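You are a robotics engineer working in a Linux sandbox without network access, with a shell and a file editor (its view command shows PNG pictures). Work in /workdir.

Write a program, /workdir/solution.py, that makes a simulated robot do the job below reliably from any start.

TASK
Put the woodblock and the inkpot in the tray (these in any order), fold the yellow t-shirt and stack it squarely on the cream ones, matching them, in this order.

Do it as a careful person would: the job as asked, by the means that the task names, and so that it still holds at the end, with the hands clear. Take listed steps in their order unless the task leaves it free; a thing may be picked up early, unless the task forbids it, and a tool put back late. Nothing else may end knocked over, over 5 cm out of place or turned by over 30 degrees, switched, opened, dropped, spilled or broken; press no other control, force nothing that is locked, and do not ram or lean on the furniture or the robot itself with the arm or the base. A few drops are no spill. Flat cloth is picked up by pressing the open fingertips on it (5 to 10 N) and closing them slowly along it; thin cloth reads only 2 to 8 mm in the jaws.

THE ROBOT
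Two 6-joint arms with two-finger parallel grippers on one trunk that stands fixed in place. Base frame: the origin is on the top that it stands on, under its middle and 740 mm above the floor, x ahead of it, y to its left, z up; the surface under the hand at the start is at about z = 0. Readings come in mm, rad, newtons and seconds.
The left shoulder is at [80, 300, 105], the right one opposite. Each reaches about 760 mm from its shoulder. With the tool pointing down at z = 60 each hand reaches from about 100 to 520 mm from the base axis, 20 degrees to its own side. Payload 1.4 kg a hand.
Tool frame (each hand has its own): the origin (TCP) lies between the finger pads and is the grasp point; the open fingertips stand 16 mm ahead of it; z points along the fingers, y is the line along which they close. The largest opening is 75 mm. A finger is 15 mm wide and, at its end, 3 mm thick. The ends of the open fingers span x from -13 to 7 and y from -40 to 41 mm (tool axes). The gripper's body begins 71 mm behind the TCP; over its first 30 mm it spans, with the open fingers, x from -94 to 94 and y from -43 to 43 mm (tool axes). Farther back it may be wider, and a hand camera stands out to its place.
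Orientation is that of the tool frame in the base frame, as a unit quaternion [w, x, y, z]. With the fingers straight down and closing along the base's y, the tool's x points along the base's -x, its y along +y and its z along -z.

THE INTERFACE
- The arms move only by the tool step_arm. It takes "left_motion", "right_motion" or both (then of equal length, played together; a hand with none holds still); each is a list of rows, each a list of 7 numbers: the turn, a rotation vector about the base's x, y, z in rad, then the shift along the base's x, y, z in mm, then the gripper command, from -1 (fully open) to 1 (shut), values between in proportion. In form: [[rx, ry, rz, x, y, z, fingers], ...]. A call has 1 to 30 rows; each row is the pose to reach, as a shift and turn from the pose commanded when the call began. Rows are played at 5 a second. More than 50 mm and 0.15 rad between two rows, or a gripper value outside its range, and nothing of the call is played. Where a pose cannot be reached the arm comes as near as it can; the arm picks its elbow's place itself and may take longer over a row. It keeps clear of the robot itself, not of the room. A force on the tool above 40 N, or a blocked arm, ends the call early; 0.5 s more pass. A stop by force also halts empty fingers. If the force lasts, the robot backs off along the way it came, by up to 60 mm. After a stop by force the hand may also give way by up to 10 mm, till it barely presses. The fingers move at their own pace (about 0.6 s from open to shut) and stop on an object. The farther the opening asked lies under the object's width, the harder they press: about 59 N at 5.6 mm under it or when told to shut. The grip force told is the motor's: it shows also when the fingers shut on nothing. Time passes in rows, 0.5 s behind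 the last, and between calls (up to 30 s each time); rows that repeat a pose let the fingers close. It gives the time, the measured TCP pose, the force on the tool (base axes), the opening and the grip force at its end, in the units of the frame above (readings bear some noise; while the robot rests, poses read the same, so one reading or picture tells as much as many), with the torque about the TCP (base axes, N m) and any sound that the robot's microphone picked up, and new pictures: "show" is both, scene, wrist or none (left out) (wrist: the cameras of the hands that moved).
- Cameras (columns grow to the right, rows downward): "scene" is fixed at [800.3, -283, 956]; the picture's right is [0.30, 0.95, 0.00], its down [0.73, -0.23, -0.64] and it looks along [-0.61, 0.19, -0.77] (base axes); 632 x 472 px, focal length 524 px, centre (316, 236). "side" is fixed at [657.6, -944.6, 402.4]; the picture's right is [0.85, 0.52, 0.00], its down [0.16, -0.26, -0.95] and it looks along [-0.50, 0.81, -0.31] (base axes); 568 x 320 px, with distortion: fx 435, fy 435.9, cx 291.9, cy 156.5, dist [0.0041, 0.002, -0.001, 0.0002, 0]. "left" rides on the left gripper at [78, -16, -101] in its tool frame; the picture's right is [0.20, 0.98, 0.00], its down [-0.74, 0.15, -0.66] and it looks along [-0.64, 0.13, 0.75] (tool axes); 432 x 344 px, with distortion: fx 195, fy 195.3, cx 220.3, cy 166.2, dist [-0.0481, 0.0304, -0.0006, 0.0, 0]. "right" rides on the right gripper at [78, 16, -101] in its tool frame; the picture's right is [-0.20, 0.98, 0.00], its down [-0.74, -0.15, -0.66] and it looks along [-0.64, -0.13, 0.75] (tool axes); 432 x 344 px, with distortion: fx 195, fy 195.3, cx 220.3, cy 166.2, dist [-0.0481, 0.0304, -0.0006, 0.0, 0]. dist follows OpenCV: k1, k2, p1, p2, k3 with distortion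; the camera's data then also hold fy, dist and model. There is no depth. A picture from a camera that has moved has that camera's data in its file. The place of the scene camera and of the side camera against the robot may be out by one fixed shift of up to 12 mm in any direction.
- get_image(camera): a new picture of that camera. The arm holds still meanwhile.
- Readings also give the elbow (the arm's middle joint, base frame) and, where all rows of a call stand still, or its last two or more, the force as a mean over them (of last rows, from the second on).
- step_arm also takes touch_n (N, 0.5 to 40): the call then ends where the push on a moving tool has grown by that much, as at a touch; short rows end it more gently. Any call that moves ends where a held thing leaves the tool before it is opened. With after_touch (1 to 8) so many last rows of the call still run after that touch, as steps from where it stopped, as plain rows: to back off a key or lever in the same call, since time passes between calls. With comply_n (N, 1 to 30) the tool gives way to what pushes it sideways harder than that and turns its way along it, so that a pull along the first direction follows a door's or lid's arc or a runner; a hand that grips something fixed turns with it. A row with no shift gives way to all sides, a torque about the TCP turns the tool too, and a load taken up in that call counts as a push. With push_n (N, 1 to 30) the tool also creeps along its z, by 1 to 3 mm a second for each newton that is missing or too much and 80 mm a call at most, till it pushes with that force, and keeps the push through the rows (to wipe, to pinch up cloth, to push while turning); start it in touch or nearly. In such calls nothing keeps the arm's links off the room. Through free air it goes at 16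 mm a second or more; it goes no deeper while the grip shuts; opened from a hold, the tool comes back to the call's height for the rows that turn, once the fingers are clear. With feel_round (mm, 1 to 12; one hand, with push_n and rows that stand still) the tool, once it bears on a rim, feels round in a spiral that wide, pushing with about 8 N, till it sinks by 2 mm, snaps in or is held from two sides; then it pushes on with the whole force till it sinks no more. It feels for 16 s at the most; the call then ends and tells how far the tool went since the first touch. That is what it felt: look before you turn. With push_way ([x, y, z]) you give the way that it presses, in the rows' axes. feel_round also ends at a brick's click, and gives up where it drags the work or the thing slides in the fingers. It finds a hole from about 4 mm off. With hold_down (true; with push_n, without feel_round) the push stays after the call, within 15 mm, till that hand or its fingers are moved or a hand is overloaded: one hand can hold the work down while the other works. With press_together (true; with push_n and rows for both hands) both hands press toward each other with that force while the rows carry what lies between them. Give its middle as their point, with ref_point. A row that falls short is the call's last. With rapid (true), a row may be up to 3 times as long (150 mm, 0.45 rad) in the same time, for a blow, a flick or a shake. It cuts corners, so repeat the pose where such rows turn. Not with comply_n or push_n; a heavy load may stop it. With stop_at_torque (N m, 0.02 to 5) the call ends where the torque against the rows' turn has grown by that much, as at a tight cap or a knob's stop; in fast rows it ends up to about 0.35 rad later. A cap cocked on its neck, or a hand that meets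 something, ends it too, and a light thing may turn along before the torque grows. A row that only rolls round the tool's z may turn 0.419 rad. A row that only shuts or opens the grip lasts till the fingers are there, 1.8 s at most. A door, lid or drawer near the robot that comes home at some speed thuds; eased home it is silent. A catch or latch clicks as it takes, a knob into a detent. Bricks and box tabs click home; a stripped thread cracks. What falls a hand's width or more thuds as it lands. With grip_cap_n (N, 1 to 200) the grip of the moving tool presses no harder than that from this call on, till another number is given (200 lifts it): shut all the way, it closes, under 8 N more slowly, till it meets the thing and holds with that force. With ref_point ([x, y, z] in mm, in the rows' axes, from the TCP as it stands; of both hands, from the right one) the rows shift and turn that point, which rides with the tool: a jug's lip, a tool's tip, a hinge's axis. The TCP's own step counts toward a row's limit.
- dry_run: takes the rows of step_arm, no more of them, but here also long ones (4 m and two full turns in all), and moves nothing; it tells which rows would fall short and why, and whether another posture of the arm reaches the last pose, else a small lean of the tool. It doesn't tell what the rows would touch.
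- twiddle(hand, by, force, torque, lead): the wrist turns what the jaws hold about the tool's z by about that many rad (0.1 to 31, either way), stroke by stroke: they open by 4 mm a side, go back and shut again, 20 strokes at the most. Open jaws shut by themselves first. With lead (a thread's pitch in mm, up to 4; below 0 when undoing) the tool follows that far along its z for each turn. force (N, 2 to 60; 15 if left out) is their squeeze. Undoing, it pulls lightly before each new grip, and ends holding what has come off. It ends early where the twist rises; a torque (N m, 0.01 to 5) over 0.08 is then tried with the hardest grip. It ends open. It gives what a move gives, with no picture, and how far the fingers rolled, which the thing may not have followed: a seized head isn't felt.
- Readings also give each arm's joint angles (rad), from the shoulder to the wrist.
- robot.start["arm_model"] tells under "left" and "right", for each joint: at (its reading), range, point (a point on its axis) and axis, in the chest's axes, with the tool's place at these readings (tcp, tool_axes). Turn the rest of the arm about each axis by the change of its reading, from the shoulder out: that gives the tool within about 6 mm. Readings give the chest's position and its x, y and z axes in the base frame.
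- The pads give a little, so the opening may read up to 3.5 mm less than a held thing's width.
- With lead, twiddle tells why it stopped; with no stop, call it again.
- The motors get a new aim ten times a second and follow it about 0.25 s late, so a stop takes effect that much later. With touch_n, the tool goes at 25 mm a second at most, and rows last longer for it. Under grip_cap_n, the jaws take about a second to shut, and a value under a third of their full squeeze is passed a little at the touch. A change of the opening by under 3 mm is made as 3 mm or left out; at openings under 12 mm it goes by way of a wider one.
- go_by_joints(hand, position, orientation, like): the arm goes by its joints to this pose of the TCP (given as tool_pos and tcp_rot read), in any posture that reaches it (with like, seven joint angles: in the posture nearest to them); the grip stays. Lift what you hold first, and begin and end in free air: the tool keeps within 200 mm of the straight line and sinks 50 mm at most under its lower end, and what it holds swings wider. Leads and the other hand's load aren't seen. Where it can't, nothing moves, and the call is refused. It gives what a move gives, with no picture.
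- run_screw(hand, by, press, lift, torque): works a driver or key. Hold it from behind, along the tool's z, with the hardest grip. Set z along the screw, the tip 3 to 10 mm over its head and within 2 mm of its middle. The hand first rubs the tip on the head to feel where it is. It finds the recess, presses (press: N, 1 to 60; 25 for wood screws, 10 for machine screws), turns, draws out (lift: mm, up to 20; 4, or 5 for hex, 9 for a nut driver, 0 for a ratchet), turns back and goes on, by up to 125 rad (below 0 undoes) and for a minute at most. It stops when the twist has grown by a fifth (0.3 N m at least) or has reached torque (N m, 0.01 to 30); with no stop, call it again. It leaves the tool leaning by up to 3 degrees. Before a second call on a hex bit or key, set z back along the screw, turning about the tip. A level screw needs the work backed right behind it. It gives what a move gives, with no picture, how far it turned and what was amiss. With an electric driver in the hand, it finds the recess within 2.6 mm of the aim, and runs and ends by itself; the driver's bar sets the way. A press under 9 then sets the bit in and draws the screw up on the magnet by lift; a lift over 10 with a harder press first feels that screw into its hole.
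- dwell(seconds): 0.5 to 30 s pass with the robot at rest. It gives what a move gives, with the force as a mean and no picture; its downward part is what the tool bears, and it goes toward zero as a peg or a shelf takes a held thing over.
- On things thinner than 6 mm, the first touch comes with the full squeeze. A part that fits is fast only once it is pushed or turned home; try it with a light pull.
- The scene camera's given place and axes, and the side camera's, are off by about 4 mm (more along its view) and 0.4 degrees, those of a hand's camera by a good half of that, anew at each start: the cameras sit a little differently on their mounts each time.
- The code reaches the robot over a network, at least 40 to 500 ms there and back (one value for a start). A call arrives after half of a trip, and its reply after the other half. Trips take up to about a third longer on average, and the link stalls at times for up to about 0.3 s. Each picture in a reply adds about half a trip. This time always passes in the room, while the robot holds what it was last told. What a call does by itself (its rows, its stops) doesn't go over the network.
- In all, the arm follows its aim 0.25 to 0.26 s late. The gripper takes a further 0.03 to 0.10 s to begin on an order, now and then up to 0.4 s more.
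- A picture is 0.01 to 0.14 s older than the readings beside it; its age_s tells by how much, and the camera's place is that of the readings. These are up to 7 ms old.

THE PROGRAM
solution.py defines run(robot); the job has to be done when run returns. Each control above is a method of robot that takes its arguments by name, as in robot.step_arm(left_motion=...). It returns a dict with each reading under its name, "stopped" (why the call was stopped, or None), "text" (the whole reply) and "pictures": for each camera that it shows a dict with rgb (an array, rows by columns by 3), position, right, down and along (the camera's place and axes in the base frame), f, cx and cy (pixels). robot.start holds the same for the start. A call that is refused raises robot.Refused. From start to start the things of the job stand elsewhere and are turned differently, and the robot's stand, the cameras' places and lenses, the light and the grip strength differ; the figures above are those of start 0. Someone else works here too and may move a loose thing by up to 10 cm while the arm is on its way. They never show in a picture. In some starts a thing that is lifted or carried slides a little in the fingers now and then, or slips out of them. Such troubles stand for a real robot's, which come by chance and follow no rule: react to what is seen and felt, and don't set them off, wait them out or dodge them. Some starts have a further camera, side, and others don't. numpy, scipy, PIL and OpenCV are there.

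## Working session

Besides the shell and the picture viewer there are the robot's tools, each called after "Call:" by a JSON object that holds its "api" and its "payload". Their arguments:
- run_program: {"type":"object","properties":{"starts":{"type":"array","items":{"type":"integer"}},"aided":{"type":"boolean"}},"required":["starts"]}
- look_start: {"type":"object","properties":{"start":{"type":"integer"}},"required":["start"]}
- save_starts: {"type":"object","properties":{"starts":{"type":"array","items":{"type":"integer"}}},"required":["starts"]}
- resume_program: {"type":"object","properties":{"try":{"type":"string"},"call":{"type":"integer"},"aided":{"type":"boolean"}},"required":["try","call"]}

Start 0 reads:
time_s: 0.0
left_tool_pos: [399.4, 296.4, 101.2]
left_tcp_rot: [-0.006, 0.0, 1.0, -0.003]
left_force: [-0.3, 0.6, -0.2]
left_moment: [0.0, -0.01, 0.03]
left_grip_width: 75.0
left_gripper_force: 0.0
left_joint angles: [0.007, 0.447, 0.0, 1.374, 1.333, 1.564, 0.007]
left_elbow: [194.1, 298.9, 343.2]
right_tool_pos: [398.8, -296.2, 119.0]
right_tcp_rot: [-0.015, -0.001, 1.0, 0.003]
right_force: [-0.1, 0.4, -0.1]
right_moment: [-0.03, 0.02, 0.02]
right_grip_width: 75.0
right_gripper_force: 0.1
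right_joint angles: [0.007, 0.466, 0.0, 1.279, 1.428, 1.564, 0.005]
right_elbow: [198.1, -299.0, 341.2]
chest position: [-0.1, 0.0, 104.9]
chest axes: [[1.0, 0.0, 0.0], [0.0, 1.0, 0.0], [0.0, 0.0, 1.0]]
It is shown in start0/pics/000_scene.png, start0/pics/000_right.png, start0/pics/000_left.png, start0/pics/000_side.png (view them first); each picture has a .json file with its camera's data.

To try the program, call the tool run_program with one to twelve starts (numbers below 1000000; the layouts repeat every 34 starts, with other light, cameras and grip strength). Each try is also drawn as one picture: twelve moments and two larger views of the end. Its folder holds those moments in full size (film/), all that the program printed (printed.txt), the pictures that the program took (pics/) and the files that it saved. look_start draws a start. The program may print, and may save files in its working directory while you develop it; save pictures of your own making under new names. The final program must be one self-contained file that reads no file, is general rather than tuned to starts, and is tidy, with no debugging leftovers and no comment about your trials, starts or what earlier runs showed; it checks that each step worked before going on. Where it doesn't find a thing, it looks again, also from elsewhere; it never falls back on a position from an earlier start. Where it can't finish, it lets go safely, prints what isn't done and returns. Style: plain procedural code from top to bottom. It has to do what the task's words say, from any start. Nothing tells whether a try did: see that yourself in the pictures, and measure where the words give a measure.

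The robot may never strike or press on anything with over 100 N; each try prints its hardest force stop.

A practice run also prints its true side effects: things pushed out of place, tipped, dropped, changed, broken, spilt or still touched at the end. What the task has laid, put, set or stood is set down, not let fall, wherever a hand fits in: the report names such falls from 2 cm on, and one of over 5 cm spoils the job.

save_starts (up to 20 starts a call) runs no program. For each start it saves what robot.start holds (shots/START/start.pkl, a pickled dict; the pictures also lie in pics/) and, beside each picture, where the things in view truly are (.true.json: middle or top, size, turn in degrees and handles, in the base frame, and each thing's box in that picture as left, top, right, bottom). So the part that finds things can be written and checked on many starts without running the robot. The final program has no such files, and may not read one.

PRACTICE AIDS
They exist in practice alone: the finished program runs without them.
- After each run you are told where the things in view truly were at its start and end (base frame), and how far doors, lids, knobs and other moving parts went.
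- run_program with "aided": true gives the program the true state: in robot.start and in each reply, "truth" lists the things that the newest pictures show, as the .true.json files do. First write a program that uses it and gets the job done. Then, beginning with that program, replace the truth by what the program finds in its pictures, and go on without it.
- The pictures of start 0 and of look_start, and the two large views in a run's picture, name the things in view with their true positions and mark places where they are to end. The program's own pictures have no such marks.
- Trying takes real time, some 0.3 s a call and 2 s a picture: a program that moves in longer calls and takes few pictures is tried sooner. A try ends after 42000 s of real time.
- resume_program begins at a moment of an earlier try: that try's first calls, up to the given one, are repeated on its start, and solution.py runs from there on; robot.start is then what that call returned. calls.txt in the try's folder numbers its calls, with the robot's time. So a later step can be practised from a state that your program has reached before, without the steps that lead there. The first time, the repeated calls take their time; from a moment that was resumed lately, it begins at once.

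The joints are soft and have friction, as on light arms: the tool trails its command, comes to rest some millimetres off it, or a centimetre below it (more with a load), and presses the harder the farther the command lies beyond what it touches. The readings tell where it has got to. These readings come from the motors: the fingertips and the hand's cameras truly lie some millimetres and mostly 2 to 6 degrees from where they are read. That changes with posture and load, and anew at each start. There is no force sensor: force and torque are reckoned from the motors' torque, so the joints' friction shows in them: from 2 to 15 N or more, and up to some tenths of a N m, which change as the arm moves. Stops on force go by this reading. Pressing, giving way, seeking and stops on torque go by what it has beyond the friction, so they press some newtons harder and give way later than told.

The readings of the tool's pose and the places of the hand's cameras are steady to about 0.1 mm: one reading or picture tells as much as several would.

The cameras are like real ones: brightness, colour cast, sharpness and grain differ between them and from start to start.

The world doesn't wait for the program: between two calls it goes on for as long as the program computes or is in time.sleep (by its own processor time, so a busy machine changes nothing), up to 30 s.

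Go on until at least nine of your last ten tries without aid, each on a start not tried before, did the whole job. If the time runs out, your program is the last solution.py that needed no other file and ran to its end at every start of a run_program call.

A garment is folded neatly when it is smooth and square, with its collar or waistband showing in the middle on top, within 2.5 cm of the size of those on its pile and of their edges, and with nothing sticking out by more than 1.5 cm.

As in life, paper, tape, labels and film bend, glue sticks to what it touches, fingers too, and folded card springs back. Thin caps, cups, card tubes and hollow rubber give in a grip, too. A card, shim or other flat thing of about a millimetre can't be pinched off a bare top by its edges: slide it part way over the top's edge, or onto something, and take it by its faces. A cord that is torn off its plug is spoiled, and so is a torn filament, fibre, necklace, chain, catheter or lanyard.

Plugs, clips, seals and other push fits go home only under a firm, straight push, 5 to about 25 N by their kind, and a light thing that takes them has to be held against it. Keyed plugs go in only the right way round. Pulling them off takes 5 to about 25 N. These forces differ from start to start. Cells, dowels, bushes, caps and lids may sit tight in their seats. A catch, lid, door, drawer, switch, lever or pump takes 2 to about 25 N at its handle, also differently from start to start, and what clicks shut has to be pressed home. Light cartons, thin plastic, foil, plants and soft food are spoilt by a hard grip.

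```bash
cd /workdir; ls -laR . | head -50; cat start0/pics/*.json; nproc; free -g; python3 -V; python3 -c "import cv2, scipy, numpy; print(cv2.__version__, scipy.__version__, numpy.__version__)"; pip list 2>/dev/null
```

```text
.:
total 16
drwxr-xr-x  4 agent agent 4096 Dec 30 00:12 .
drwxr-xr-x 22 root  root  4096 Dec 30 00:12 ..
drwxr-xr-x  2 agent agent 4096 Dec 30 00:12 pics
drwxr-xr-x  3 agent agent 4096 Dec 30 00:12 start0

./pics:
total 8
drwxr-xr-x 2 agent agent 4096 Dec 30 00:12 .
drwxr-xr-x 4 agent agent 4096 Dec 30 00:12 ..

./start0:
total 12
drwxr-xr-x 3 agent agent 4096 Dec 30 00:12 .
drwxr-xr-x 4 agent agent 4096 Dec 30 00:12 ..
drwxr-xr-x 2 agent agent 4096 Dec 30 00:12 pics

./start0/pics:
total 1060
drwxr-xr-x 2 agent agent   4096 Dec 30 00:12 .
drwxr-xr-x 3 agent agent   4096 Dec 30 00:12 ..
-rw-r--r-- 1 agent agent    272 Jan  1  1970 000_left.json
-rw-r--r-- 1 agent agent 167238 Jan  1  1970 000_left.png
-rw-r--r-- 1 agent agent    272 Jan  1  1970 000_right.json
-rw-r--r-- 1 agent agent 187044 Jan  1  1970 000_right.png
-rw-r--r-- 1 agent agent    195 Jan  1  1970 000_scene.json
-rw-r--r-- 1 agent agent 414298 Jan  1  1970 000_scene.png
-rw-r--r-- 1 agent agent    271 Jan  1  1970 000_side.json
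-rw-r--r-- 1 agent agent 285765 Jan  1  1970 000_side.png
{"position": [322.5, 281.6, 202.6], "right": [-0.2027, 0.9792, -0.0048], "down": [0.7472, 0.1578, 0.6456], "along": [0.6329, 0.1273, -0.7637], "f": 195.0, "cx": 220.3, "cy": 166.2, "fy": 195.3, "dist": [-0.0481, 0.0304, -0.0006, 0.0, 0], "model": "radial", "age_s": 0.029}{"position": [324.6, -280.6, 222.0], "right": [0.2018, 0.9794, -0.0008], "down": [0.759, -0.1559, 0.6321], "along": [0.619, -0.1282, -0.7748], "f": 195.0, "cx": 220.3, "cy": 166.2, "fy": 195.3, "dist": [-0.0481, 0.0304, -0.0006, 0.0, 0], "model": "radial", "age_s": 0.032}{"position": [800.3, -283.0, 956.0], "right": [0.3032, 0.9529, 0.0], "down": [0.7344, -0.2336, -0.6372], "along": [-0.6073, 0.1932, -0.7707], "f": 523.6, "cx": 316.0, "cy": 236.0, "age_s": 0.022}{"position": [657.6, -944.6, 402.4], "right": [0.8514, 0.5246, 0.0], "down": [0.1629, -0.2644, -0.9505], "along": [-0.4986, 0.8093, -0.3106], "f": 435.0, "cx": 291.9, "cy": 156.5, "fy": 435.9, "dist": [0.0041, 0.002, -0.001, 0.0002, 0], "model": "radial", "age_s": 0.042}2
               total        used        free      shared  buff/cache   available
Mem:               3           0           3           0           0           3
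Swap:              0           0           0
Python 3.13.15
4.12.0 1.16.1 2.3.5
```

View /workdir/start0/pics/000_scene.png

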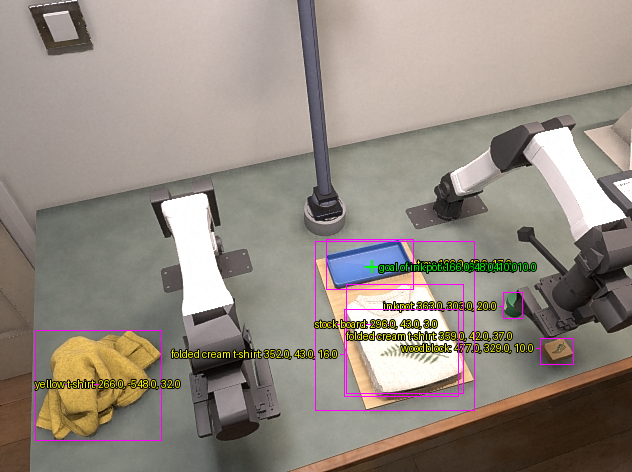

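View /workdir/start0/pics/000_right.png

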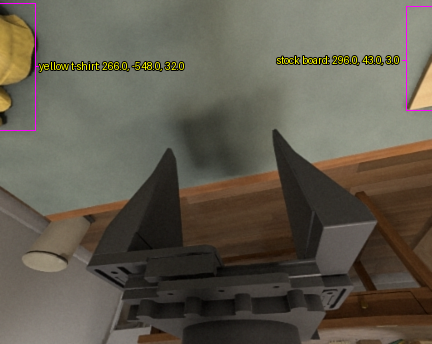

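View /workdir/start0/pics/000_left.png

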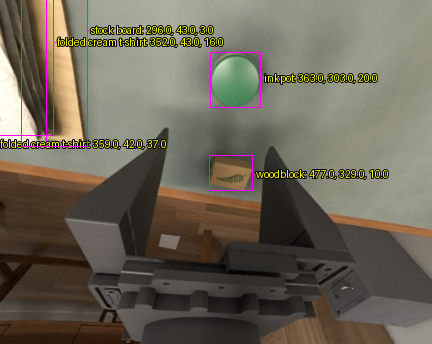

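View /workdir/start0/pics/000_side.png

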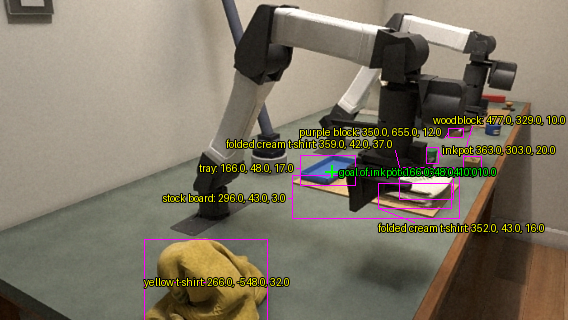

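Call:
{"api": "save_starts", "payload": {"starts": [0,1,2,3,4,5,6,7,8,9,10,11,12,13,14,15,16,17,18,19]}}

```text
shots/0: start.pkl, pics/000_scene.true.json, pics/000_right.true.json, pics/000_left.true.json, pics/000_side.true.json
shots/1: start.pkl, pics/000_scene.true.json, pics/000_right.true.json, pics/000_left.true.json, pics/000_side.true.json
shots/2: start.pkl, pics/000_scene.true.json, pics/000_right.true.json, pics/000_left.true.json, pics/000_side.true.json
shots/3: start.pkl, pics/000_scene.true.json, pics/000_right.true.json, pics/000_left.true.json, pics/000_side.true.json
shots/4: start.pkl, pics/000_scene.true.json, pics/000_right.true.json, pics/000_left.true.json, pics/000_side.true.json
shots/5: start.pkl, pics/000_scene.true.json, pics/000_right.true.json, pics/000_left.true.json, pics/000_side.true.json
shots/6: start.pkl, pics/000_scene.true.json, pics/000_right.true.json, pics/000_left.true.json, pics/000_side.true.json
shots/7: start.pkl, pics/000_scene.true.json, pics/000_right.true.json, pics/000_left.true.json, pics/000_side.true.json
shots/8: start.pkl, pics/000_scene.true.json, pics/000_right.true.json, pics/000_left.true.json, pics/000_side.true.json
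shots/9: start.pkl, pics/000_scene.true.json, pics/000_right.true.json, pics/000_left.true.json, pics/000_side.true.json
shots/10: start.pkl, pics/000_scene.true.json, pics/000_right.true.json, pics/000_left.true.json, pics/000_side.true.json
shots/11: start.pkl, pics/000_scene.true.json, pics/000_right.true.json, pics/000_left.true.json, pics/000_side.true.json
shots/12: start.pkl, pics/000_scene.true.json, pics/000_right.true.json, pics/000_left.true.json, pics/000_side.true.json
shots/13: start.pkl, pics/000_scene.true.json, pics/000_right.true.json, pics/000_left.true.json, pics/000_side.true.json
shots/14: start.pkl, pics/000_scene.true.json, pics/000_right.true.json, pics/000_left.true.json, pics/000_side.true.json
shots/15: start.pkl, pics/000_scene.true.json, pics/000_right.true.json, pics/000_left.true.json, pics/000_side.true.json
shots/16: start.pkl, pics/000_scene.true.json, pics/000_right.true.json, pics/000_left.true.json, pics/000_side.true.json
shots/17: start.pkl, pics/000_scene.true.json, pics/000_right.true.json, pics/000_left.true.json, pics/000_side.true.json
shots/18: start.pkl, pics/000_scene.true.json, pics/000_right.true.json, pics/000_left.true.json, pics/000_side.true.json
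shots/19: start.pkl, pics/000_scene.true.json, pics/000_right.true.json, pics/000_left.true.json, pics/000_side.true.json
```

```bash
cd /workdir; ls -R shots | head -40
```

```text
shots:
0
1
10
11
12
13
14
15
16
17
18
19
2
3
4
5
6
7
8
9

shots/0:
pics
start.pkl

shots/0/pics:
000_left.json
000_left.png
000_left.true.json
000_right.json
000_right.png
000_right.true.json
000_scene.json
000_scene.png
000_scene.true.json
000_side.json
000_side.png
000_side.true.json
```

Call:
{"api": "save_starts", "payload": {"starts": [20,21,22,23,24,25,26,27,28,29,30,31,32,33]}}

```text
shots/20: start.pkl, pics/000_scene.true.json, pics/000_right.true.json, pics/000_left.true.json, pics/000_side.true.json
shots/21: start.pkl, pics/000_scene.true.json, pics/000_right.true.json, pics/000_left.true.json, pics/000_side.true.json
shots/22: start.pkl, pics/000_scene.true.json, pics/000_right.true.json, pics/000_left.true.json, pics/000_side.true.json
shots/23: start.pkl, pics/000_scene.true.json, pics/000_right.true.json, pics/000_left.true.json, pics/000_side.true.json
shots/24: start.pkl, pics/000_scene.true.json, pics/000_right.true.json, pics/000_left.true.json, pics/000_side.true.json
shots/25: start.pkl, pics/000_scene.true.json, pics/000_right.true.json, pics/000_left.true.json, pics/000_side.true.json
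shots/26: start.pkl, pics/000_scene.true.json, pics/000_right.true.json, pics/000_left.true.json, pics/000_side.true.json
shots/27: start.pkl, pics/000_scene.true.json, pics/000_right.true.json, pics/000_left.true.json, pics/000_side.true.json
shots/28: start.pkl, pics/000_scene.true.json, pics/000_right.true.json, pics/000_left.true.json, pics/000_side.true.json
shots/29: start.pkl, pics/000_scene.true.json, pics/000_right.true.json, pics/000_left.true.json, pics/000_side.true.json
shots/30: start.pkl, pics/000_scene.true.json, pics/000_right.true.json, pics/000_left.true.json, pics/000_side.true.json
shots/31: start.pkl, pics/000_scene.true.json, pics/000_right.true.json, pics/000_left.true.json, pics/000_side.true.json
shots/32: start.pkl, pics/000_scene.true.json, pics/000_right.true.json, pics/000_left.true.json, pics/000_side.true.json
shots/33: start.pkl, pics/000_scene.true.json, pics/000_right.true.json, pics/000_left.true.json, pics/000_side.true.json
```

```bash
cd /workdir; cat shots/0/pics/000_scene.true.json; echo; python3 -c "
import pickle
s=pickle.load(open('shots/0/start.pkl','rb'))
for k,v in s.items():
    if k=='pictures':
        for c,p in v.items(): print(c,{a:(b if a!='rgb' else b.shape) for a,b in p.items()})
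    else: print(k,repr(v))
"
```

```text
{"time_s": 0.0, "things": [{"name": "woodblock", "centre": [477.0, 329.0, 10.0], "size": [48.0, 36.0, 20.0], "yaw": -90.0, "tilt": 0, "foot_top_z": [0.0, 20.0], "box": [540, 338, 573, 364]}, {"name": "tray", "top": [166.0, 48.0, 10.0], "size": [170.0, 76.0], "yaw": 88.0}, {"name": "inkpot", "centre": [363.0, 303.0, 20.0], "size": [42.0, 42.0, 40.0], "yaw": -81.0, "tilt": 0, "foot_top_z": [0.0, 40.0], "box": [503, 292, 522, 318]}, {"name": "yellow t-shirt", "centre": [266.0, -548.0, 32.0], "corners": [[353.0, -620.0, 3.0], [245.0, -423.0, 8.0], [179.0, -485.0, 2.0], [314.0, -661.0, 4.0]], "top_z": 111.0, "own_corners": [[344.0, -561.0, 1.0], [272.0, -554.0, 1.0], [239.0, -441.0, 1.0], [303.0, -635.0, 1.0]], "lies_open": 0.2, "neck": [189.0, -509.0, 5.0], "box": [35, 330, 161, 440]}, {"name": "folded cream t-shirt", "centre": [359.0, 42.0, 37.0], "size": [189.0, 229.0, 21.0], "yaw": 88.0, "tilt": 0, "foot_top_z": [27.0, 48.0], "box": [346, 284, 463, 393]}, {"name": "folded cream t-shirt", "centre": [352.0, 43.0, 16.0], "size": [189.0, 229.0, 21.0], "yaw": 87.0, "tilt": 0, "foot_top_z": [4.0, 28.0], "box": [344, 309, 458, 396]}, {"name": "stock board", "centre": [296.0, 43.0, 3.0], "size": [220.0, 360.0, 6.0], "yaw": 88.0, "tilt": 0, "foot_top_z": [0.0, 6.0], "box": [315, 241, 474, 410]}, {"name": "tray", "centre": [166.0, 48.0, 17.0], "size": [180.0, 85.0, 22.0], "yaw": 88.0, "tilt": 0, "foot_top_z": [6.0, 28.0], "box": [326, 239, 413, 289]}, {"name": "purple block", "centre": [350.0, 655.0, 12.0], "size": [72.0, 54.0, 23.0], "yaw": -178.0, "tilt": 0, "foot_top_z": [0.0, 23.0]}]}
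stopped None
text 'time_s: 0.0\nleft_tool_pos: [399.4, 296.4, 101.2]\nleft_tcp_rot: [-0.006, 0.0, 1.0, -0.003]\nleft_force: [-0.3, 0.6, -0.2]\nleft_moment: [0.0, -0.01, 0.03]\nleft_grip_width: 75.0\nleft_gripper_force: 0.0\nleft_joint angles: [0.007, 0.447, 0.0, 1.374, 1.333, 1.564, 0.007]\nleft_elbow: [194.1, 298.9, 343.2]\nright_tool_pos: [398.8, -296.2, 119.0]\nright_tcp_rot: [-0.015, -0.001, 1.0, 0.003]\nright_force: [-0.1, 0.4, -0.1]\nright_moment: [-0.03, 0.02, 0.02]\nright_grip_width: 75.0\nright_gripper_force: 0.1\nright_joint angles: [0.007, 0.466, 0.0, 1.279, 1.428, 1.564, 0.005]\nright_elbow: [198.1, -299.0, 341.2]\nchest position: [-0.1, 0.0, 104.9]\nchest axes: [[1.0, 0.0, 0.0], [0.0, 1.0, 0.0], [0.0, 0.0, 1.0]]'
time_s 0.0
left_tool_pos [399.4, 296.4, 101.2]
left_tcp_rot [-0.006, 0.0, 1.0, -0.003]
left_force [-0.3, 0.6, -0.2]
left_moment [0.0, -0.01, 0.03]
left_grip_width 75.0
left_gripper_force 0.0
left_joint angles [0.007, 0.447, 0.0, 1.374, 1.333, 1.564, 0.007]
left_elbow [194.1, 298.9, 343.2]
right_tool_pos [398.8, -296.2, 119.0]
right_tcp_rot [-0.015, -0.001, 1.0, 0.003]
right_force [-0.1, 0.4, -0.1]
right_moment [-0.03, 0.02, 0.02]
right_grip_width 75.0
right_gripper_force 0.1
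right_joint angles [0.007, 0.466, 0.0, 1.279, 1.428, 1.564, 0.005]
right_elbow [198.1, -299.0, 341.2]
chest position [-0.1, 0.0, 104.9]
chest axes [[1.0, 0.0, 0.0], [0.0, 1.0, 0.0], [0.0, 0.0, 1.0]]
scene {'position': array([ 800.3, -283. ,  956. ]), 'right': array([0.3032, 0.9529, 0.    ]), 'down': array([ 0.7344, -0.2336, -0.6372]), 'along': array([-0.6073,  0.1932, -0.7707]), 'f': 523.6, 'cx': 316.0, 'cy': 236.0, 'age_s': 0.022, 'rgb': (472, 632, 3)}
right {'position': array([ 324.6, -280.6,  222. ]), 'right': array([ 2.018e-01,  9.794e-01, -8.000e-04]), 'down': array([ 0.759 , -0.1559,  0.6321]), 'along': array([ 0.619 , -0.1282, -0.7748]), 'f': 195.0, 'cx': 220.3, 'cy': 166.2, 'fy': 195.3, 'dist': array([-0.0481,  0.0304, -0.0006,  0.    ,  0.    ]), 'model': 'radial', 'age_s': 0.032, 'rgb': (344, 432, 3)}
left {'position': array([322.5, 281.6, 202.6]), 'right': array([-0.2027,  0.9792, -0.0048]), 'down': array([0.7472, 0.1578, 0.6456]), 'along': array([ 0.6329,  0.1273, -0.7637]), 'f': 195.0, 'cx': 220.3, 'cy': 166.2, 'fy': 195.3, 'dist': array([-0.0481,  0.0304, -0.0006,  0.    ,  0.    ]), 'model': 'radial', 'age_s': 0.029, 'rgb': (344, 432, 3)}
side {'position': array([ 657.6, -944.6,  402.4]), 'right': array([0.8514, 0.5246, 0.    ]), 'down': array([ 0.1629, -0.2644, -0.9505]), 'along': array([-0.4986,  0.8093, -0.3106]), 'f': 435.0, 'cx': 291.9, 'cy': 156.5, 'fy': 435.9, 'dist': array([ 0.0041,  0.002 , -0.001 ,  0.0002,  0.    ]), 'model': 'radial', 'age_s': 0.042, 'rgb': (320, 568, 3)}
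arm_model {'left': {'at': [0.00663, 0.44628, 0.0, 1.37305, 1.33396, 1.56364, 0.00646], 'range': [[-2.58309, 3.01942], [-1.53589, 2.05949], [0.0, 0.0], [0.03491, 3.05433], [-1.53589, 1.53589], [0.03491, 3.10669], [-2.05949, 2.05949]], 'point': [[60.0, 300.0, -40.9], [80.0, 299.8, 0.0], [80.0, 299.8, 0.0], [193.9, 299.1, 238.2], [446.2, 297.4, 236.1], [484.8, 297.2, 161.6], [444.9, 297.2, 126.8]], 'axis': [[0.0, 0.0, -1.0], [0.0067, 1.0, 0.0], [0.0, 0.0, 0.0], [0.0067, 1.0, 0.0], [0.0067, 1.0, 0.0], [0.9999, -0.0067, -0.0118], [0.0118, 0.0071, 0.9999]], 'slides': [False, False, False, False, False, False, False], 'tcp': [399.3, 296.3, -3.7], 'tool_axes': [[-0.9999, 0.0002, 0.0118], [0.0001, 1.0, -0.0071], [-0.0118, -0.0071, -0.9999]]}, 'right': {'at': [0.0075, 0.46513, 0.0, 1.27915, 1.42733, 1.56451, 0.00593], 'range': [[-2.58309, 3.01942], [-1.53589, 2.05949], [0.0, 0.0], [0.03491, 3.05433], [-1.53589, 1.53589], [0.03491, 3.10669], [-2.05949, 2.05949]], 'point': [[60.0, -300.0, -40.9], [80.0, -299.8, 0.0], [80.0, -299.8, 0.0], [198.4, -298.9, 236.0], [450.1, -297.0, 252.8], [487.3, -296.8, 177.6], [446.8, -296.9, 143.6]], 'axis': [[0.0, 0.0, 1.0], [-0.0075, 1.0, 0.0], [0.0, 0.0, 0.0], [-0.0075, 1.0, 0.0], [-0.0075, 1.0, 0.0], [-0.9995, -0.0075, 0.0301], [-0.0301, 0.0061, -0.9995]], 'slides': [False, False, False, False, False, False, False], 'tcp': [398.9, -296.1, 13.9], 'tool_axes': [[-0.9995, -0.0016, 0.0301], [-0.0014, 1.0, 0.0061], [-0.0301, 0.0061, -0.9995]]}}
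```

```bash
cd /workdir; python3 -c "
import json,pickle
for i in range(34):
    t=json.load(open(f'shots/{i}/pics/000_scene.true.json'))['things']
    s=pickle.load(open(f'shots/{i}/start.pkl','rb'))
    print(i, 'cam',s['pictures']['scene']['position'], list(s['pictures']), s['left_tool_pos'], s['right_tool_pos'], s['chest position'])
    for x in t:
        print('   ',{k:v for k,v in x.items() if k not in('box','tilt','corners')})
" > truths.txt; head -130 truths.txt
python3 -c "
import cv2,numpy as np
for k in range(0,34,6):
    ims=[cv2.imread(f'shots/{i}/pics/000_scene.png') for i in range(k,min(34,k+6))]
    ims=[cv2.resize(x,(632,472)) for x in ims]
    while len(ims)<6: ims.append(ims[0]*0)
    cv2.imwrite(f'pics/m{k}.png',np.vstack([np.hstack(ims[:3]),np.hstack(ims[3:])]))
"
```

```text
0 cam [ 800.3 -283.   956. ] ['scene', 'right', 'left', 'side'] [399.4, 296.4, 101.2] [398.8, -296.2, 119.0] [-0.1, 0.0, 104.9]
    {'name': 'woodblock', 'centre': [477.0, 329.0, 10.0], 'size': [48.0, 36.0, 20.0], 'yaw': -90.0, 'foot_top_z': [0.0, 20.0]}
    {'name': 'tray', 'top': [166.0, 48.0, 10.0], 'size': [170.0, 76.0], 'yaw': 88.0}
    {'name': 'inkpot', 'centre': [363.0, 303.0, 20.0], 'size': [42.0, 42.0, 40.0], 'yaw': -81.0, 'foot_top_z': [0.0, 40.0]}
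    {'name': 'yellow t-shirt', 'centre': [266.0, -548.0, 32.0], 'top_z': 111.0, 'own_corners': [[344.0, -561.0, 1.0], [272.0, -554.0, 1.0], [239.0, -441.0, 1.0], [303.0, -635.0, 1.0]], 'lies_open': 0.2, 'neck': [189.0, -509.0, 5.0]}
    {'name': 'folded cream t-shirt', 'centre': [359.0, 42.0, 37.0], 'size': [189.0, 229.0, 21.0], 'yaw': 88.0, 'foot_top_z': [27.0, 48.0]}
    {'name': 'folded cream t-shirt', 'centre': [352.0, 43.0, 16.0], 'size': [189.0, 229.0, 21.0], 'yaw': 87.0, 'foot_top_z': [4.0, 28.0]}
    {'name': 'stock board', 'centre': [296.0, 43.0, 3.0], 'size': [220.0, 360.0, 6.0], 'yaw': 88.0, 'foot_top_z': [0.0, 6.0]}
    {'name': 'tray', 'centre': [166.0, 48.0, 17.0], 'size': [180.0, 85.0, 22.0], 'yaw': 88.0, 'foot_top_z': [6.0, 28.0]}
    {'name': 'purple block', 'centre': [350.0, 655.0, 12.0], 'size': [72.0, 54.0, 23.0], 'yaw': -178.0, 'foot_top_z': [0.0, 23.0]}
1 cam [673.5 773.8 830.9] ['scene', 'right', 'left', 'side'] [230.3, 613.6, 111.6] [398.0, -296.6, 120.2] [0.1, 0.2, 105.1]
    {'name': 'woodblock', 'centre': [525.0, 487.0, 10.0], 'size': [48.0, 36.0, 20.0], 'yaw': -99.0, 'foot_top_z': [0.0, 20.0]}
    {'name': 'tray', 'top': [247.0, 291.0, 10.0], 'size': [170.0, 76.0], 'yaw': 71.0}
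    {'name': 'inkpot', 'centre': [369.0, 470.0, 20.0], 'size': [42.0, 42.0, 40.0], 'yaw': -79.0, 'foot_top_z': [0.0, 40.0]}
    {'name': 'yellow t-shirt', 'centre': [354.0, -316.0, 32.0], 'top_z': 111.0, 'own_corners': [[433.0, -307.0, 1.0], [361.0, -319.0, 1.0], [300.0, -219.0, 1.0], [413.0, -390.0, 1.0]], 'lies_open': 0.2, 'neck': [270.0, -297.0, 5.0]}
    {'name': 'address label', 'centre': [265.0, 915.0, 75.0], 'size': [76.0, 114.0, 0.0], 'yaw': 90.0, 'foot_top_z': [75.0, 76.0]}
    {'name': 'purple block', 'centre': [400.0, 855.0, 12.0], 'size': [72.0, 54.0, 23.0], 'yaw': -178.0, 'foot_top_z': [0.0, 23.0]}
    {'name': 'label feeder', 'centre': [239.0, 915.0, 38.0], 'size': [120.0, 118.0, 75.0], 'yaw': 90.0, 'foot_top_z': [0.0, 75.0]}
    {'name': 'tray', 'centre': [247.0, 291.0, 17.0], 'size': [180.0, 85.0, 22.0], 'yaw': 71.0, 'foot_top_z': [6.0, 28.0]}
    {'name': 'stock board', 'centre': [370.0, 249.0, 3.0], 'size': [220.0, 360.0, 6.0], 'yaw': 71.0, 'foot_top_z': [0.0, 6.0]}
    {'name': 'folded cream t-shirt', 'centre': [431.0, 231.0, 37.0], 'size': [189.0, 229.0, 21.0], 'yaw': 72.0, 'foot_top_z': [27.0, 48.0]}
    {'name': 'folded cream t-shirt', 'centre': [425.0, 232.0, 16.0], 'size': [189.0, 229.0, 21.0], 'yaw': 71.0, 'foot_top_z': [4.0, 28.0]}
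2 cam [ 953.5 -460.1  645. ] ['scene', 'right', 'left', 'side'] [399.0, 296.2, 111.9] [398.7, -296.2, 118.7] [0.1, 0.1, 104.9]
    {'name': 'woodblock', 'centre': [435.0, 218.0, 10.0], 'size': [48.0, 36.0, 20.0], 'yaw': -82.0, 'foot_top_z': [0.0, 20.0]}
    {'name': 'tray', 'top': [208.0, 39.0, 10.0], 'size': [170.0, 76.0], 'yaw': 90.0}
    {'name': 'inkpot', 'centre': [345.0, 228.0, 20.0], 'size': [42.0, 42.0, 40.0], 'yaw': -68.0, 'foot_top_z': [0.0, 40.0]}
    {'name': 'yellow t-shirt', 'centre': [174.0, -576.0, 32.0], 'top_z': 111.0, 'own_corners': [[251.0, -596.0, 1.0], [180.0, -582.0, 1.0], [158.0, -467.0, 1.0], [203.0, -666.0, 1.0]], 'lies_open': 0.2, 'neck': [102.0, -529.0, 5.0]}
    {'name': 'folded cream t-shirt', 'centre': [401.0, 40.0, 37.0], 'size': [189.0, 229.0, 21.0], 'yaw': 90.0, 'foot_top_z': [27.0, 48.0]}
    {'name': 'folded cream t-shirt', 'centre': [394.0, 39.0, 16.0], 'size': [189.0, 229.0, 21.0], 'yaw': 89.0, 'foot_top_z': [4.0, 28.0]}
    {'name': 'purple block', 'centre': [350.0, 555.0, 12.0], 'size': [72.0, 54.0, 23.0], 'yaw': -178.0, 'foot_top_z': [0.0, 23.0]}
    {'name': 'stock board', 'centre': [338.0, 38.0, 3.0], 'size': [220.0, 360.0, 6.0], 'yaw': 90.0, 'foot_top_z': [0.0, 6.0]}
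    {'name': 'tray', 'centre': [208.0, 39.0, 17.0], 'size': [180.0, 85.0, 22.0], 'yaw': 90.0, 'foot_top_z': [6.0, 28.0]}
    {'name': 'address label', 'centre': [215.0, 615.0, 75.0], 'size': [76.0, 114.0, 0.0], 'yaw': 90.0, 'foot_top_z': [75.0, 76.0]}
    {'name': 'label feeder', 'centre': [189.0, 615.0, 38.0], 'size': [120.0, 118.0, 75.0], 'yaw': 90.0, 'foot_top_z': [0.0, 75.0]}
3 cam [ 854.3 -547.2  712.8] ['scene', 'right', 'left', 'side'] [398.5, 296.6, 113.5] [396.9, -296.6, 120.5] [0.1, 0.2, 105.0]
    {'name': 'woodblock', 'centre': [469.0, 236.0, 10.0], 'size': [48.0, 36.0, 20.0], 'yaw': -113.0, 'foot_top_z': [0.0, 20.0]}
    {'name': 'tray', 'top': [239.0, 18.0, 10.0], 'size': [170.0, 76.0], 'yaw': 80.0}
    {'name': 'inkpot', 'centre': [377.0, 233.0, 20.0], 'size': [42.0, 42.0, 40.0], 'yaw': -76.0, 'foot_top_z': [0.0, 40.0]}
    {'name': 'yellow t-shirt', 'centre': [362.0, -516.0, 32.0], 'top_z': 111.0, 'own_corners': [[441.0, -526.0, 1.0], [368.0, -521.0, 1.0], [332.0, -409.0, 1.0], [402.0, -601.0, 1.0]], 'lies_open': 0.21, 'neck': [284.0, -478.0, 5.0]}
    {'name': 'folded cream t-shirt', 'centre': [430.0, -12.0, 37.0], 'size': [189.0, 229.0, 21.0], 'yaw': 81.0, 'foot_top_z': [27.0, 48.0]}
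    {'name': 'folded cream t-shirt', 'centre': [423.0, -6.0, 16.0], 'size': [189.0, 229.0, 21.0], 'yaw': 80.0, 'foot_top_z': [4.0, 28.0]}
    {'name': 'stock board', 'centre': [367.0, -4.0, 3.0], 'size': [220.0, 360.0, 6.0], 'yaw': 80.0, 'foot_top_z': [0.0, 6.0]}
    {'name': 'purple block', 'centre': [400.0, 605.0, 12.0], 'size': [72.0, 54.0, 23.0], 'yaw': -178.0, 'foot_top_z': [0.0, 23.0]}
    {'name': 'tray', 'centre': [239.0, 18.0, 17.0], 'size': [180.0, 85.0, 22.0], 'yaw': 80.0, 'foot_top_z': [6.0, 28.0]}
    {'name': 'address label', 'centre': [265.0, 665.0, 75.0], 'size': [76.0, 114.0, 0.0], 'yaw': 90.0, 'foot_top_z': [75.0, 76.0]}
    {'name': 'label feeder', 'centre': [239.0, 665.0, 38.0], 'size': [120.0, 118.0, 75.0], 'yaw': 90.0, 'foot_top_z': [0.0, 75.0]}
4 cam [ 815.2 -619.   749.1] ['scene', 'right', 'left', 'side'] [397.6, 297.8, 124.5] [396.9, -296.7, 126.5] [-0.1, -0.1, 105.1]
    {'name': 'woodblock', 'centre': [417.0, 227.0, 10.0], 'size': [48.0, 36.0, 20.0], 'yaw': -98.0, 'foot_top_z': [0.0, 20.0]}
    {'name': 'tray', 'top': [219.0, 41.0, 10.0], 'size': [170.0, 76.0], 'yaw': 87.0}
    {'name': 'inkpot', 'centre': [352.0, 205.0, 20.0], 'size': [42.0, 42.0, 40.0], 'yaw': -94.0, 'foot_top_z': [0.0, 40.0]}
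    {'name': 'yellow t-shirt', 'centre': [300.0, -626.0, 32.0], 'top_z': 111.0, 'own_corners': [[379.0, -619.0, 1.0], [307.0, -630.0, 1.0], [248.0, -529.0, 1.0], [357.0, -702.0, 1.0]], 'lies_open': 0.21, 'neck': [216.0, -607.0, 5.0]}
    {'name': 'folded cream t-shirt', 'centre': [412.0, 34.0, 37.0], 'size': [189.0, 229.0, 21.0], 'yaw': 88.0, 'foot_top_z': [27.0, 48.0]}
    {'name': 'purple block', 'centre': [350.0, 555.0, 12.0], 'size': [72.0, 54.0, 23.0], 'yaw': -178.0, 'foot_top_z': [0.0, 23.0]}
    {'name': 'folded cream t-shirt', 'centre': [405.0, 35.0, 16.0], 'size': [189.0, 229.0, 21.0], 'yaw': 87.0, 'foot_top_z': [4.0, 28.0]}
    {'name': 'stock board', 'centre': [349.0, 35.0, 3.0], 'size': [220.0, 360.0, 6.0], 'yaw': 87.0, 'foot_top_z': [0.0, 6.0]}
    {'name': 'tray', 'centre': [219.0, 41.0, 17.0], 'size': [180.0, 85.0, 22.0], 'yaw': 87.0, 'foot_top_z': [6.0, 28.0]}
    {'name': 'address label', 'centre': [215.0, 615.0, 75.0], 'size': [76.0, 114.0, 0.0], 'yaw': 90.0, 'foot_top_z': [75.0, 76.0]}
    {'name': 'label feeder', 'centre': [189.0, 615.0, 38.0], 'size': [120.0, 118.0, 75.0], 'yaw': 90.0, 'foot_top_z': [0.0, 75.0]}
5 cam [ 876.1 -187.3  815.5] ['scene', 'right', 'left', 'side'] [398.1, 296.1, 113.8] [396.8, -297.2, 120.6] [-0.2, -0.0, 105.1]
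    {'name': 'woodblock', 'centre': [424.0, 295.0, 10.0], 'size': [48.0, 36.0, 20.0], 'yaw': -64.0, 'foot_top_z': [0.0, 20.0]}
    {'name': 'tray', 'top': [221.0, 92.0, 10.0], 'size': [170.0, 76.0], 'yaw': 91.0}
    {'name': 'inkpot', 'centre': [319.0, 304.0, 20.0], 'size': [42.0, 42.0, 40.0], 'yaw': -113.0, 'foot_top_z': [0.0, 40.0]}
    {'name': 'yellow t-shirt', 'centre': [316.0, -449.0, 32.0], 'top_z': 111.0, 'own_corners': [[393.0, -428.0, 1.0], [323.0, -451.0, 1.0], [247.0, -362.0, 1.0], [385.0, -513.0, 1.0]], 'lies_open': 0.21, 'neck': [230.0, -444.0, 5.0]}
    {'name': 'folded cream t-shirt', 'centre': [415.0, 97.0, 37.0], 'size': [189.0, 229.0, 21.0], 'yaw': 91.0, 'foot_top_z': [27.0, 48.0]}
    {'name': 'folded cream t-shirt', 'centre': [406.0, 95.0, 16.0], 'size': [189.0, 229.0, 21.0], 'yaw': 90.0, 'foot_top_z': [4.0, 28.0]}
    {'name': 'stock board', 'centre': [351.0, 94.0, 3.0], 'size': [220.0, 360.0, 6.0], 'yaw': 91.0, 'foot_top_z': [0.0, 6.0]}
    {'name': 'tray', 'centre': [221.0, 92.0, 17.0], 'size': [180.0, 85.0, 22.0], 'yaw': 91.0, 'foot_top_z': [6.0, 28.0]}
    {'name': 'purple block', 'centre': [350.0, 655.0, 12.0], 'size': [72.0, 54.0, 23.0], 'yaw': -178.0, 'foot_top_z': [0.0, 23.0]}
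6 cam [735.   -6.5 943.9] ['scene', 'right', 'left', 'side'] [394.1, 296.4, 113.1] [398.6, -296.8, 119.3] [-0.1, -0.0, 105.0]
    {'name': 'woodblock', 'centre': [462.0, 216.0, 10.0], 'size': [48.0, 36.0, 20.0], 'yaw': -93.0, 'foot_top_z': [0.0, 20.0]}
    {'name': 'tray', 'top': [172.0, 13.0, 10.0], 'size': [170.0, 76.0], 'yaw': 78.0}
    {'name': 'inkpot', 'centre': [306.0, 204.0, 20.0], 'size': [42.0, 42.0, 40.0], 'yaw': -97.0, 'foot_top_z': [0.0, 40.0]}
    {'name': 'yellow t-shirt', 'centre': [183.0, -599.0, 32.0], 'top_z': 111.0, 'own_corners': [[258.0, -624.0, 1.0], [187.0, -605.0, 1.0], [175.0, -488.0, 1.0], [204.0, -691.0, 1.0]], 'lies_open': 0.21, 'neck': [114.0, -546.0, 5.0]}
    {'name': 'purple block', 'centre': [350.0, 555.0, 12.0], 'size': [72.0, 54.0, 23.0], 'yaw': -178.0, 'foot_top_z': [0.0, 23.0]}
    {'name': 'folded cream t-shirt', 'centre': [362.0, -27.0, 37.0], 'size': [189.0, 229.0, 21.0], 'yaw': 78.0, 'foot_top_z': [27.0, 48.0]}
    {'name': 'folded cream t-shirt', 'centre': [355.0, -22.0, 16.0], 'size': [189.0, 229.0, 21.0], 'yaw': 77.0, 'foot_top_z': [4.0, 28.0]}
    {'name': 'stock board', 'centre': [299.0, -15.0, 3.0], 'size': [220.0, 360.0, 6.0], 'yaw': 78.0, 'foot_top_z': [0.0, 6.0]}
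    {'name': 'address label', 'centre': [215.0, 615.0, 75.0], 'size': [76.0, 114.0, 0.0], 'yaw': 90.0, 'foot_top_z': [75.0, 76.0]}
    {'name': 'tray', 'centre': [172.0, 13.0, 17.0], 'size': [180.0, 85.0, 22.0], 'yaw': 78.0, 'foot_top_z': [6.0, 28.0]}
    {'name': 'label feeder', 'centre': [189.0, 615.0, 38.0], 'size': [120.0, 118.0, 75.0], 'yaw': 90.0, 'foot_top_z': [0.0, 75.0]}
7 cam [1237.2 -542.5  875.7] ['scene', 'right', 'left', 'side'] [398.6, 296.3, 110.2] [398.9, -296.7, 116.5] [-0.3, 0.1, 104.9]
    {'name': 'woodblock', 'centre': [472.0, 314.0, 10.0], 'size': [48.0, 36.0, 20.0], 'yaw': -93.0, 'foot_top_z': [0.0, 20.0]}
    {'name': 'tray', 'top': [201.0, 31.0, 10.0], 'size': [170.0, 76.0], 'yaw': 88.0}
    {'name': 'inkpot', 'centre': [328.0, 274.0, 20.0], 'size': [42.0, 42.0, 40.0], 'yaw': -104.0, 'foot_top_z': [0.0, 40.0]}
    {'name': 'yellow t-shirt', 'centre': [213.0, -518.0, 32.0], 'top_z': 111.0, 'own_corners': [[291.0, -501.0, 1.0], [221.0, -520.0, 1.0], [150.0, -427.0, 1.0], [279.0, -585.0, 1.0]], 'lies_open': 0.2, 'neck': [127.0, -508.0, 5.0]}
    {'name': 'folded cream t-shirt', 'centre': [394.0, 28.0, 37.0], 'size': [189.0, 229.0, 21.0], 'yaw': 89.0, 'foot_top_z': [27.0, 48.0]}
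    {'name': 'folded cream t-shirt', 'centre': [387.0, 28.0, 16.0], 'size': [189.0, 229.0, 21.0], 'yaw': 88.0, 'foot_top_z': [4.0, 28.0]}
    {'name': 'stock board', 'centre': [331.0, 28.0, 3.0], 'size': [220.0, 360.0, 6.0], 'yaw': 88.0, 'foot_top_z': [0.0, 6.0]}
    {'name': 'tray', 'centre': [201.0, 31.0, 17.0], 'size': [180.0, 85.0, 22.0], 'yaw': 88.0, 'foot_top_z': [6.0, 28.0]}
    {'name': 'purple block', 'centre': [350.0, 655.0, 12.0], 'size': [72.0, 54.0, 23.0], 'yaw': -178.0, 'foot_top_z': [0.0, 23.0]}
8 cam [591.3 821.  831.4] ['scene', 'right', 'left', 'side'] [193.1, 628.6, 111.5] [399.3, -296.2, 119.2] [0.0, 0.0, 105.0]
    {'name': 'woodblock', 'centre': [487.0, 557.0, 10.0], 'size': [48.0, 36.0, 20.0], 'yaw': -61.0, 'foot_top_z': [0.0, 20.0]}
    {'name': 'tray', 'top': [260.0, 307.0, 10.0], 'size': [170.0, 76.0], 'yaw': 90.0}
    {'name': 'inkpot', 'centre': [375.0, 519.0, 20.0], 'size': [42.0, 42.0, 40.0], 'yaw': -121.0, 'foot_top_z': [0.0, 40.0]}
    {'name': 'yellow t-shirt', 'centre': [277.0, -207.0, 32.0], 'top_z': 111.0, 'own_corners': [[356.0, -217.0, 1.0], [283.0, -212.0, 1.0], [248.0, -100.0, 1.0], [316.0, -293.0, 1.0]], 'lies_open': 0.21, 'neck': [200.0, -168.0, 5.0]}
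    {'name': 'tray', 'centre': [260.0, 307.0, 17.0], 'size': [180.0, 85.0, 22.0], 'yaw': 90.0, 'foot_top_z': [6.0, 28.0]}
    {'name': 'address label', 'centre': [265.0, 965.0, 75.0], 'size': [76.0, 114.0, 0.0], 'yaw': 90.0, 'foot_top_z': [75.0, 76.0]}
    {'name': 'label feeder', 'centre': [239.0, 965.0, 38.0], 'size': [120.0, 118.0, 75.0], 'yaw': 90.0, 'foot_top_z': [0.0, 75.0]}
    {'name': 'purple block', 'centre': [400.0, 905.0, 12.0], 'size': [72.0, 54.0, 23.0], 'yaw': -178.0, 'foot_top_z': [0.0, 23.0]}
    {'name': 'stock board', 'centre': [389.0, 307.0, 3.0], 'size': [220.0, 360.0, 6.0], 'yaw': 90.0, 'foot_top_z': [0.0, 6.0]}
    {'name': 'folded cream t-shirt', 'centre': [453.0, 308.0, 37.0], 'size': [189.0, 229.0, 21.0], 'yaw': 90.0, 'foot_top_z': [27.0, 48.0]}
    {'name': 'folded cream t-shirt', 'centre': [446.0, 307.0, 16.0], 'size': [189.0, 229.0, 21.0], 'yaw': 89.0, 'foot_top_z': [4.0, 28.0]}
9 cam [-137.8 -717.6  840.1] ['scene', 'right', 'left', 'side'] [399.3, 296.9, 114.2] [395.9, -296.5, 121.3] [-0.1, -0.1, 105.0]
    {'name': 'woodblock', 'centre': [424.0, 279.0, 10.0], 'size': [48.0, 36.0, 20.0], 'yaw': -105.0, 'foot_top_z': [0.0, 20.0]}
    {'name': 'tray', 'top': [147.0, 53.0, 10.0], 'size': [170.0, 76.0], 'yaw': 97.0}
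    {'name': 'inkpot', 'centre': [286.0, 262.0, 20.0], 'size': [42.0, 42.0, 40.0], 'yaw': -96.0, 'foot_top_z': [0.0, 40.0]}
    {'name': 'yellow t-shirt', 'centre': [160.0, -522.0, 32.0], 'top_z': 111.0, 'own_corners': [[235.0, -546.0, 1.0], [165.0, -528.0, 1.0], [150.0, -412.0, 1.0], [182.0, -613.0, 1.0]], 'lies_open': 0.2, 'neck': [90.0, -470.0, 5.0]}
    {'name': 'folded cream t-shirt', 'centre': [339.0, 78.0, 37.0], 'size': [189.0, 229.0, 21.0], 'yaw': 97.0, 'foot_top_z': [27.0, 48.0]}
    {'name': 'folded cream t-shirt', 'centre': [330.0, 71.0, 16.0], 'size': [189.0, 229.0, 21.0], 'yaw': 96.0, 'foot_top_z': [4.0, 28.0]}
    {'name': 'stock board', 'centre': [276.0, 68.0, 3.0], 'size': [220.0, 360.0, 6.0], 'yaw': 97.0, 'foot_top_z': [0.0, 6.0]}
    {'name': 'purple block', 'centre': [300.0, 605.0, 12.0], 'size': [72.0, 54.0, 23.0], 'yaw': -178.0, 'foot_top_z': [0.0, 23.0]}
    {'name': 'tray', 'centre': [147.0, 53.0, 17.0], 'size': [180.0, 85.0, 22.0], 'yaw': 97.0, 'foot_top_z': [6.0, 28.0]}
    {'name': 'address label', 'centre': [165.0, 665.0, 75.0], 'size': [76.0, 114.0, 0.0], 'yaw': 90.0, 'foot_top_z': [75.0, 76.0]}
10 cam [ 604.4 1093.2 1071.5] ['scene', 'right', 'left', 'side'] [188.4, 631.0, 111.1] [398.6, -296.5, 119.2] [0.0, 0.1, 105.1]
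    {'name': 'woodblock', 'centre': [496.0, 589.0, 10.0], 'size': [48.0, 36.0, 20.0], 'yaw': -72.0, 'foot_top_z': [0.0, 20.0]}
    {'name': 'tray', 'top': [230.0, 336.0, 10.0], 'size': [170.0, 76.0], 'yaw': 98.0}
    {'name': 'inkpot', 'centre': [377.0, 566.0, 20.0], 'size': [42.0, 42.0, 40.0], 'yaw': -113.0, 'foot_top_z': [0.0, 40.0]}
    {'name': 'yellow t-shirt', 'centre': [346.0, -192.0, 32.0], 'top_z': 111.0, 'own_corners': [[423.0, -173.0, 1.0], [353.0, -194.0, 1.0], [279.0, -103.0, 1.0], [413.0, -258.0, 1.0]], 'lies_open': 0.2, 'neck': [259.0, -185.0, 5.0]}
    {'name': 'tray', 'centre': [230.0, 336.0, 17.0], 'size': [180.0, 85.0, 22.0], 'yaw': 98.0, 'foot_top_z': [6.0, 28.0]}
    {'name': 'label feeder', 'centre': [239.0, 965.0, 38.0], 'size': [120.0, 118.0, 75.0], 'yaw': 90.0, 'foot_top_z': [0.0, 75.0]}
    {'name': 'address label', 'centre': [265.0, 965.0, 75.0], 'size': [76.0, 114.0, 0.0], 'yaw': 90.0, 'foot_top_z': [75.0, 76.0]}
    {'name': 'stock board', 'centre': [358.0, 354.0, 3.0], 'size': [220.0, 360.0, 6.0], 'yaw': 98.0, 'foot_top_z': [0.0, 6.0]}
    {'name': 'purple block', 'centre': [400.0, 905.0, 12.0], 'size': [72.0, 54.0, 23.0], 'yaw': -178.0, 'foot_top_z': [0.0, 23.0]}
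    {'name': 'folded cream t-shirt', 'centre': [421.0, 364.0, 37.0], 'size': [189.0, 229.0, 21.0], 'yaw': 98.0, 'foot_top_z': [27.0, 48.0]}
    {'name': 'folded cream t-shirt', 'centre': [412.0, 356.0, 16.0], 'size': [189.0, 229.0, 21.0], 'yaw': 97.0, 'foot_top_z': [4.0, 28.0]}
    {'name': 'polishing bar', 'centre': [196.0, 675.0, -305.0], 'size': [22.0, 50.0, 18.0], 'yaw': 84.0, 'foot_top_z': [-314.0, -296.0]}
    {'name': 'slip strop', 'centre': [186.0, 585.0, -304.0], 'size': [76.0, 48.0, 19.0], 'yaw': 94.0, 'foot_top_z': [-314.0, -295.0]}
    {'name': 'slip stone', 'centre': [206.0, 735.0, -304.0], 'size': [18.0, 46.0, 20.0], 'yaw': 95.0, 'foot_top_z': [-314.0, -294.0]}
11 cam [345.  974.7 988.7] ['scene', 'right', 'left', 'side'] [398.6, 296.4, 103.6] [400.1, -296.6, 120.8] [-0.1, -0.2, 105.0]
    {'name': 'woodblock', 'centre': [469.0, 356.0, 10.0], 'size': [48.0, 36.0, 20.0], 'yaw': -86.0, 'foot_top_z': [0.0, 20.0]}
```

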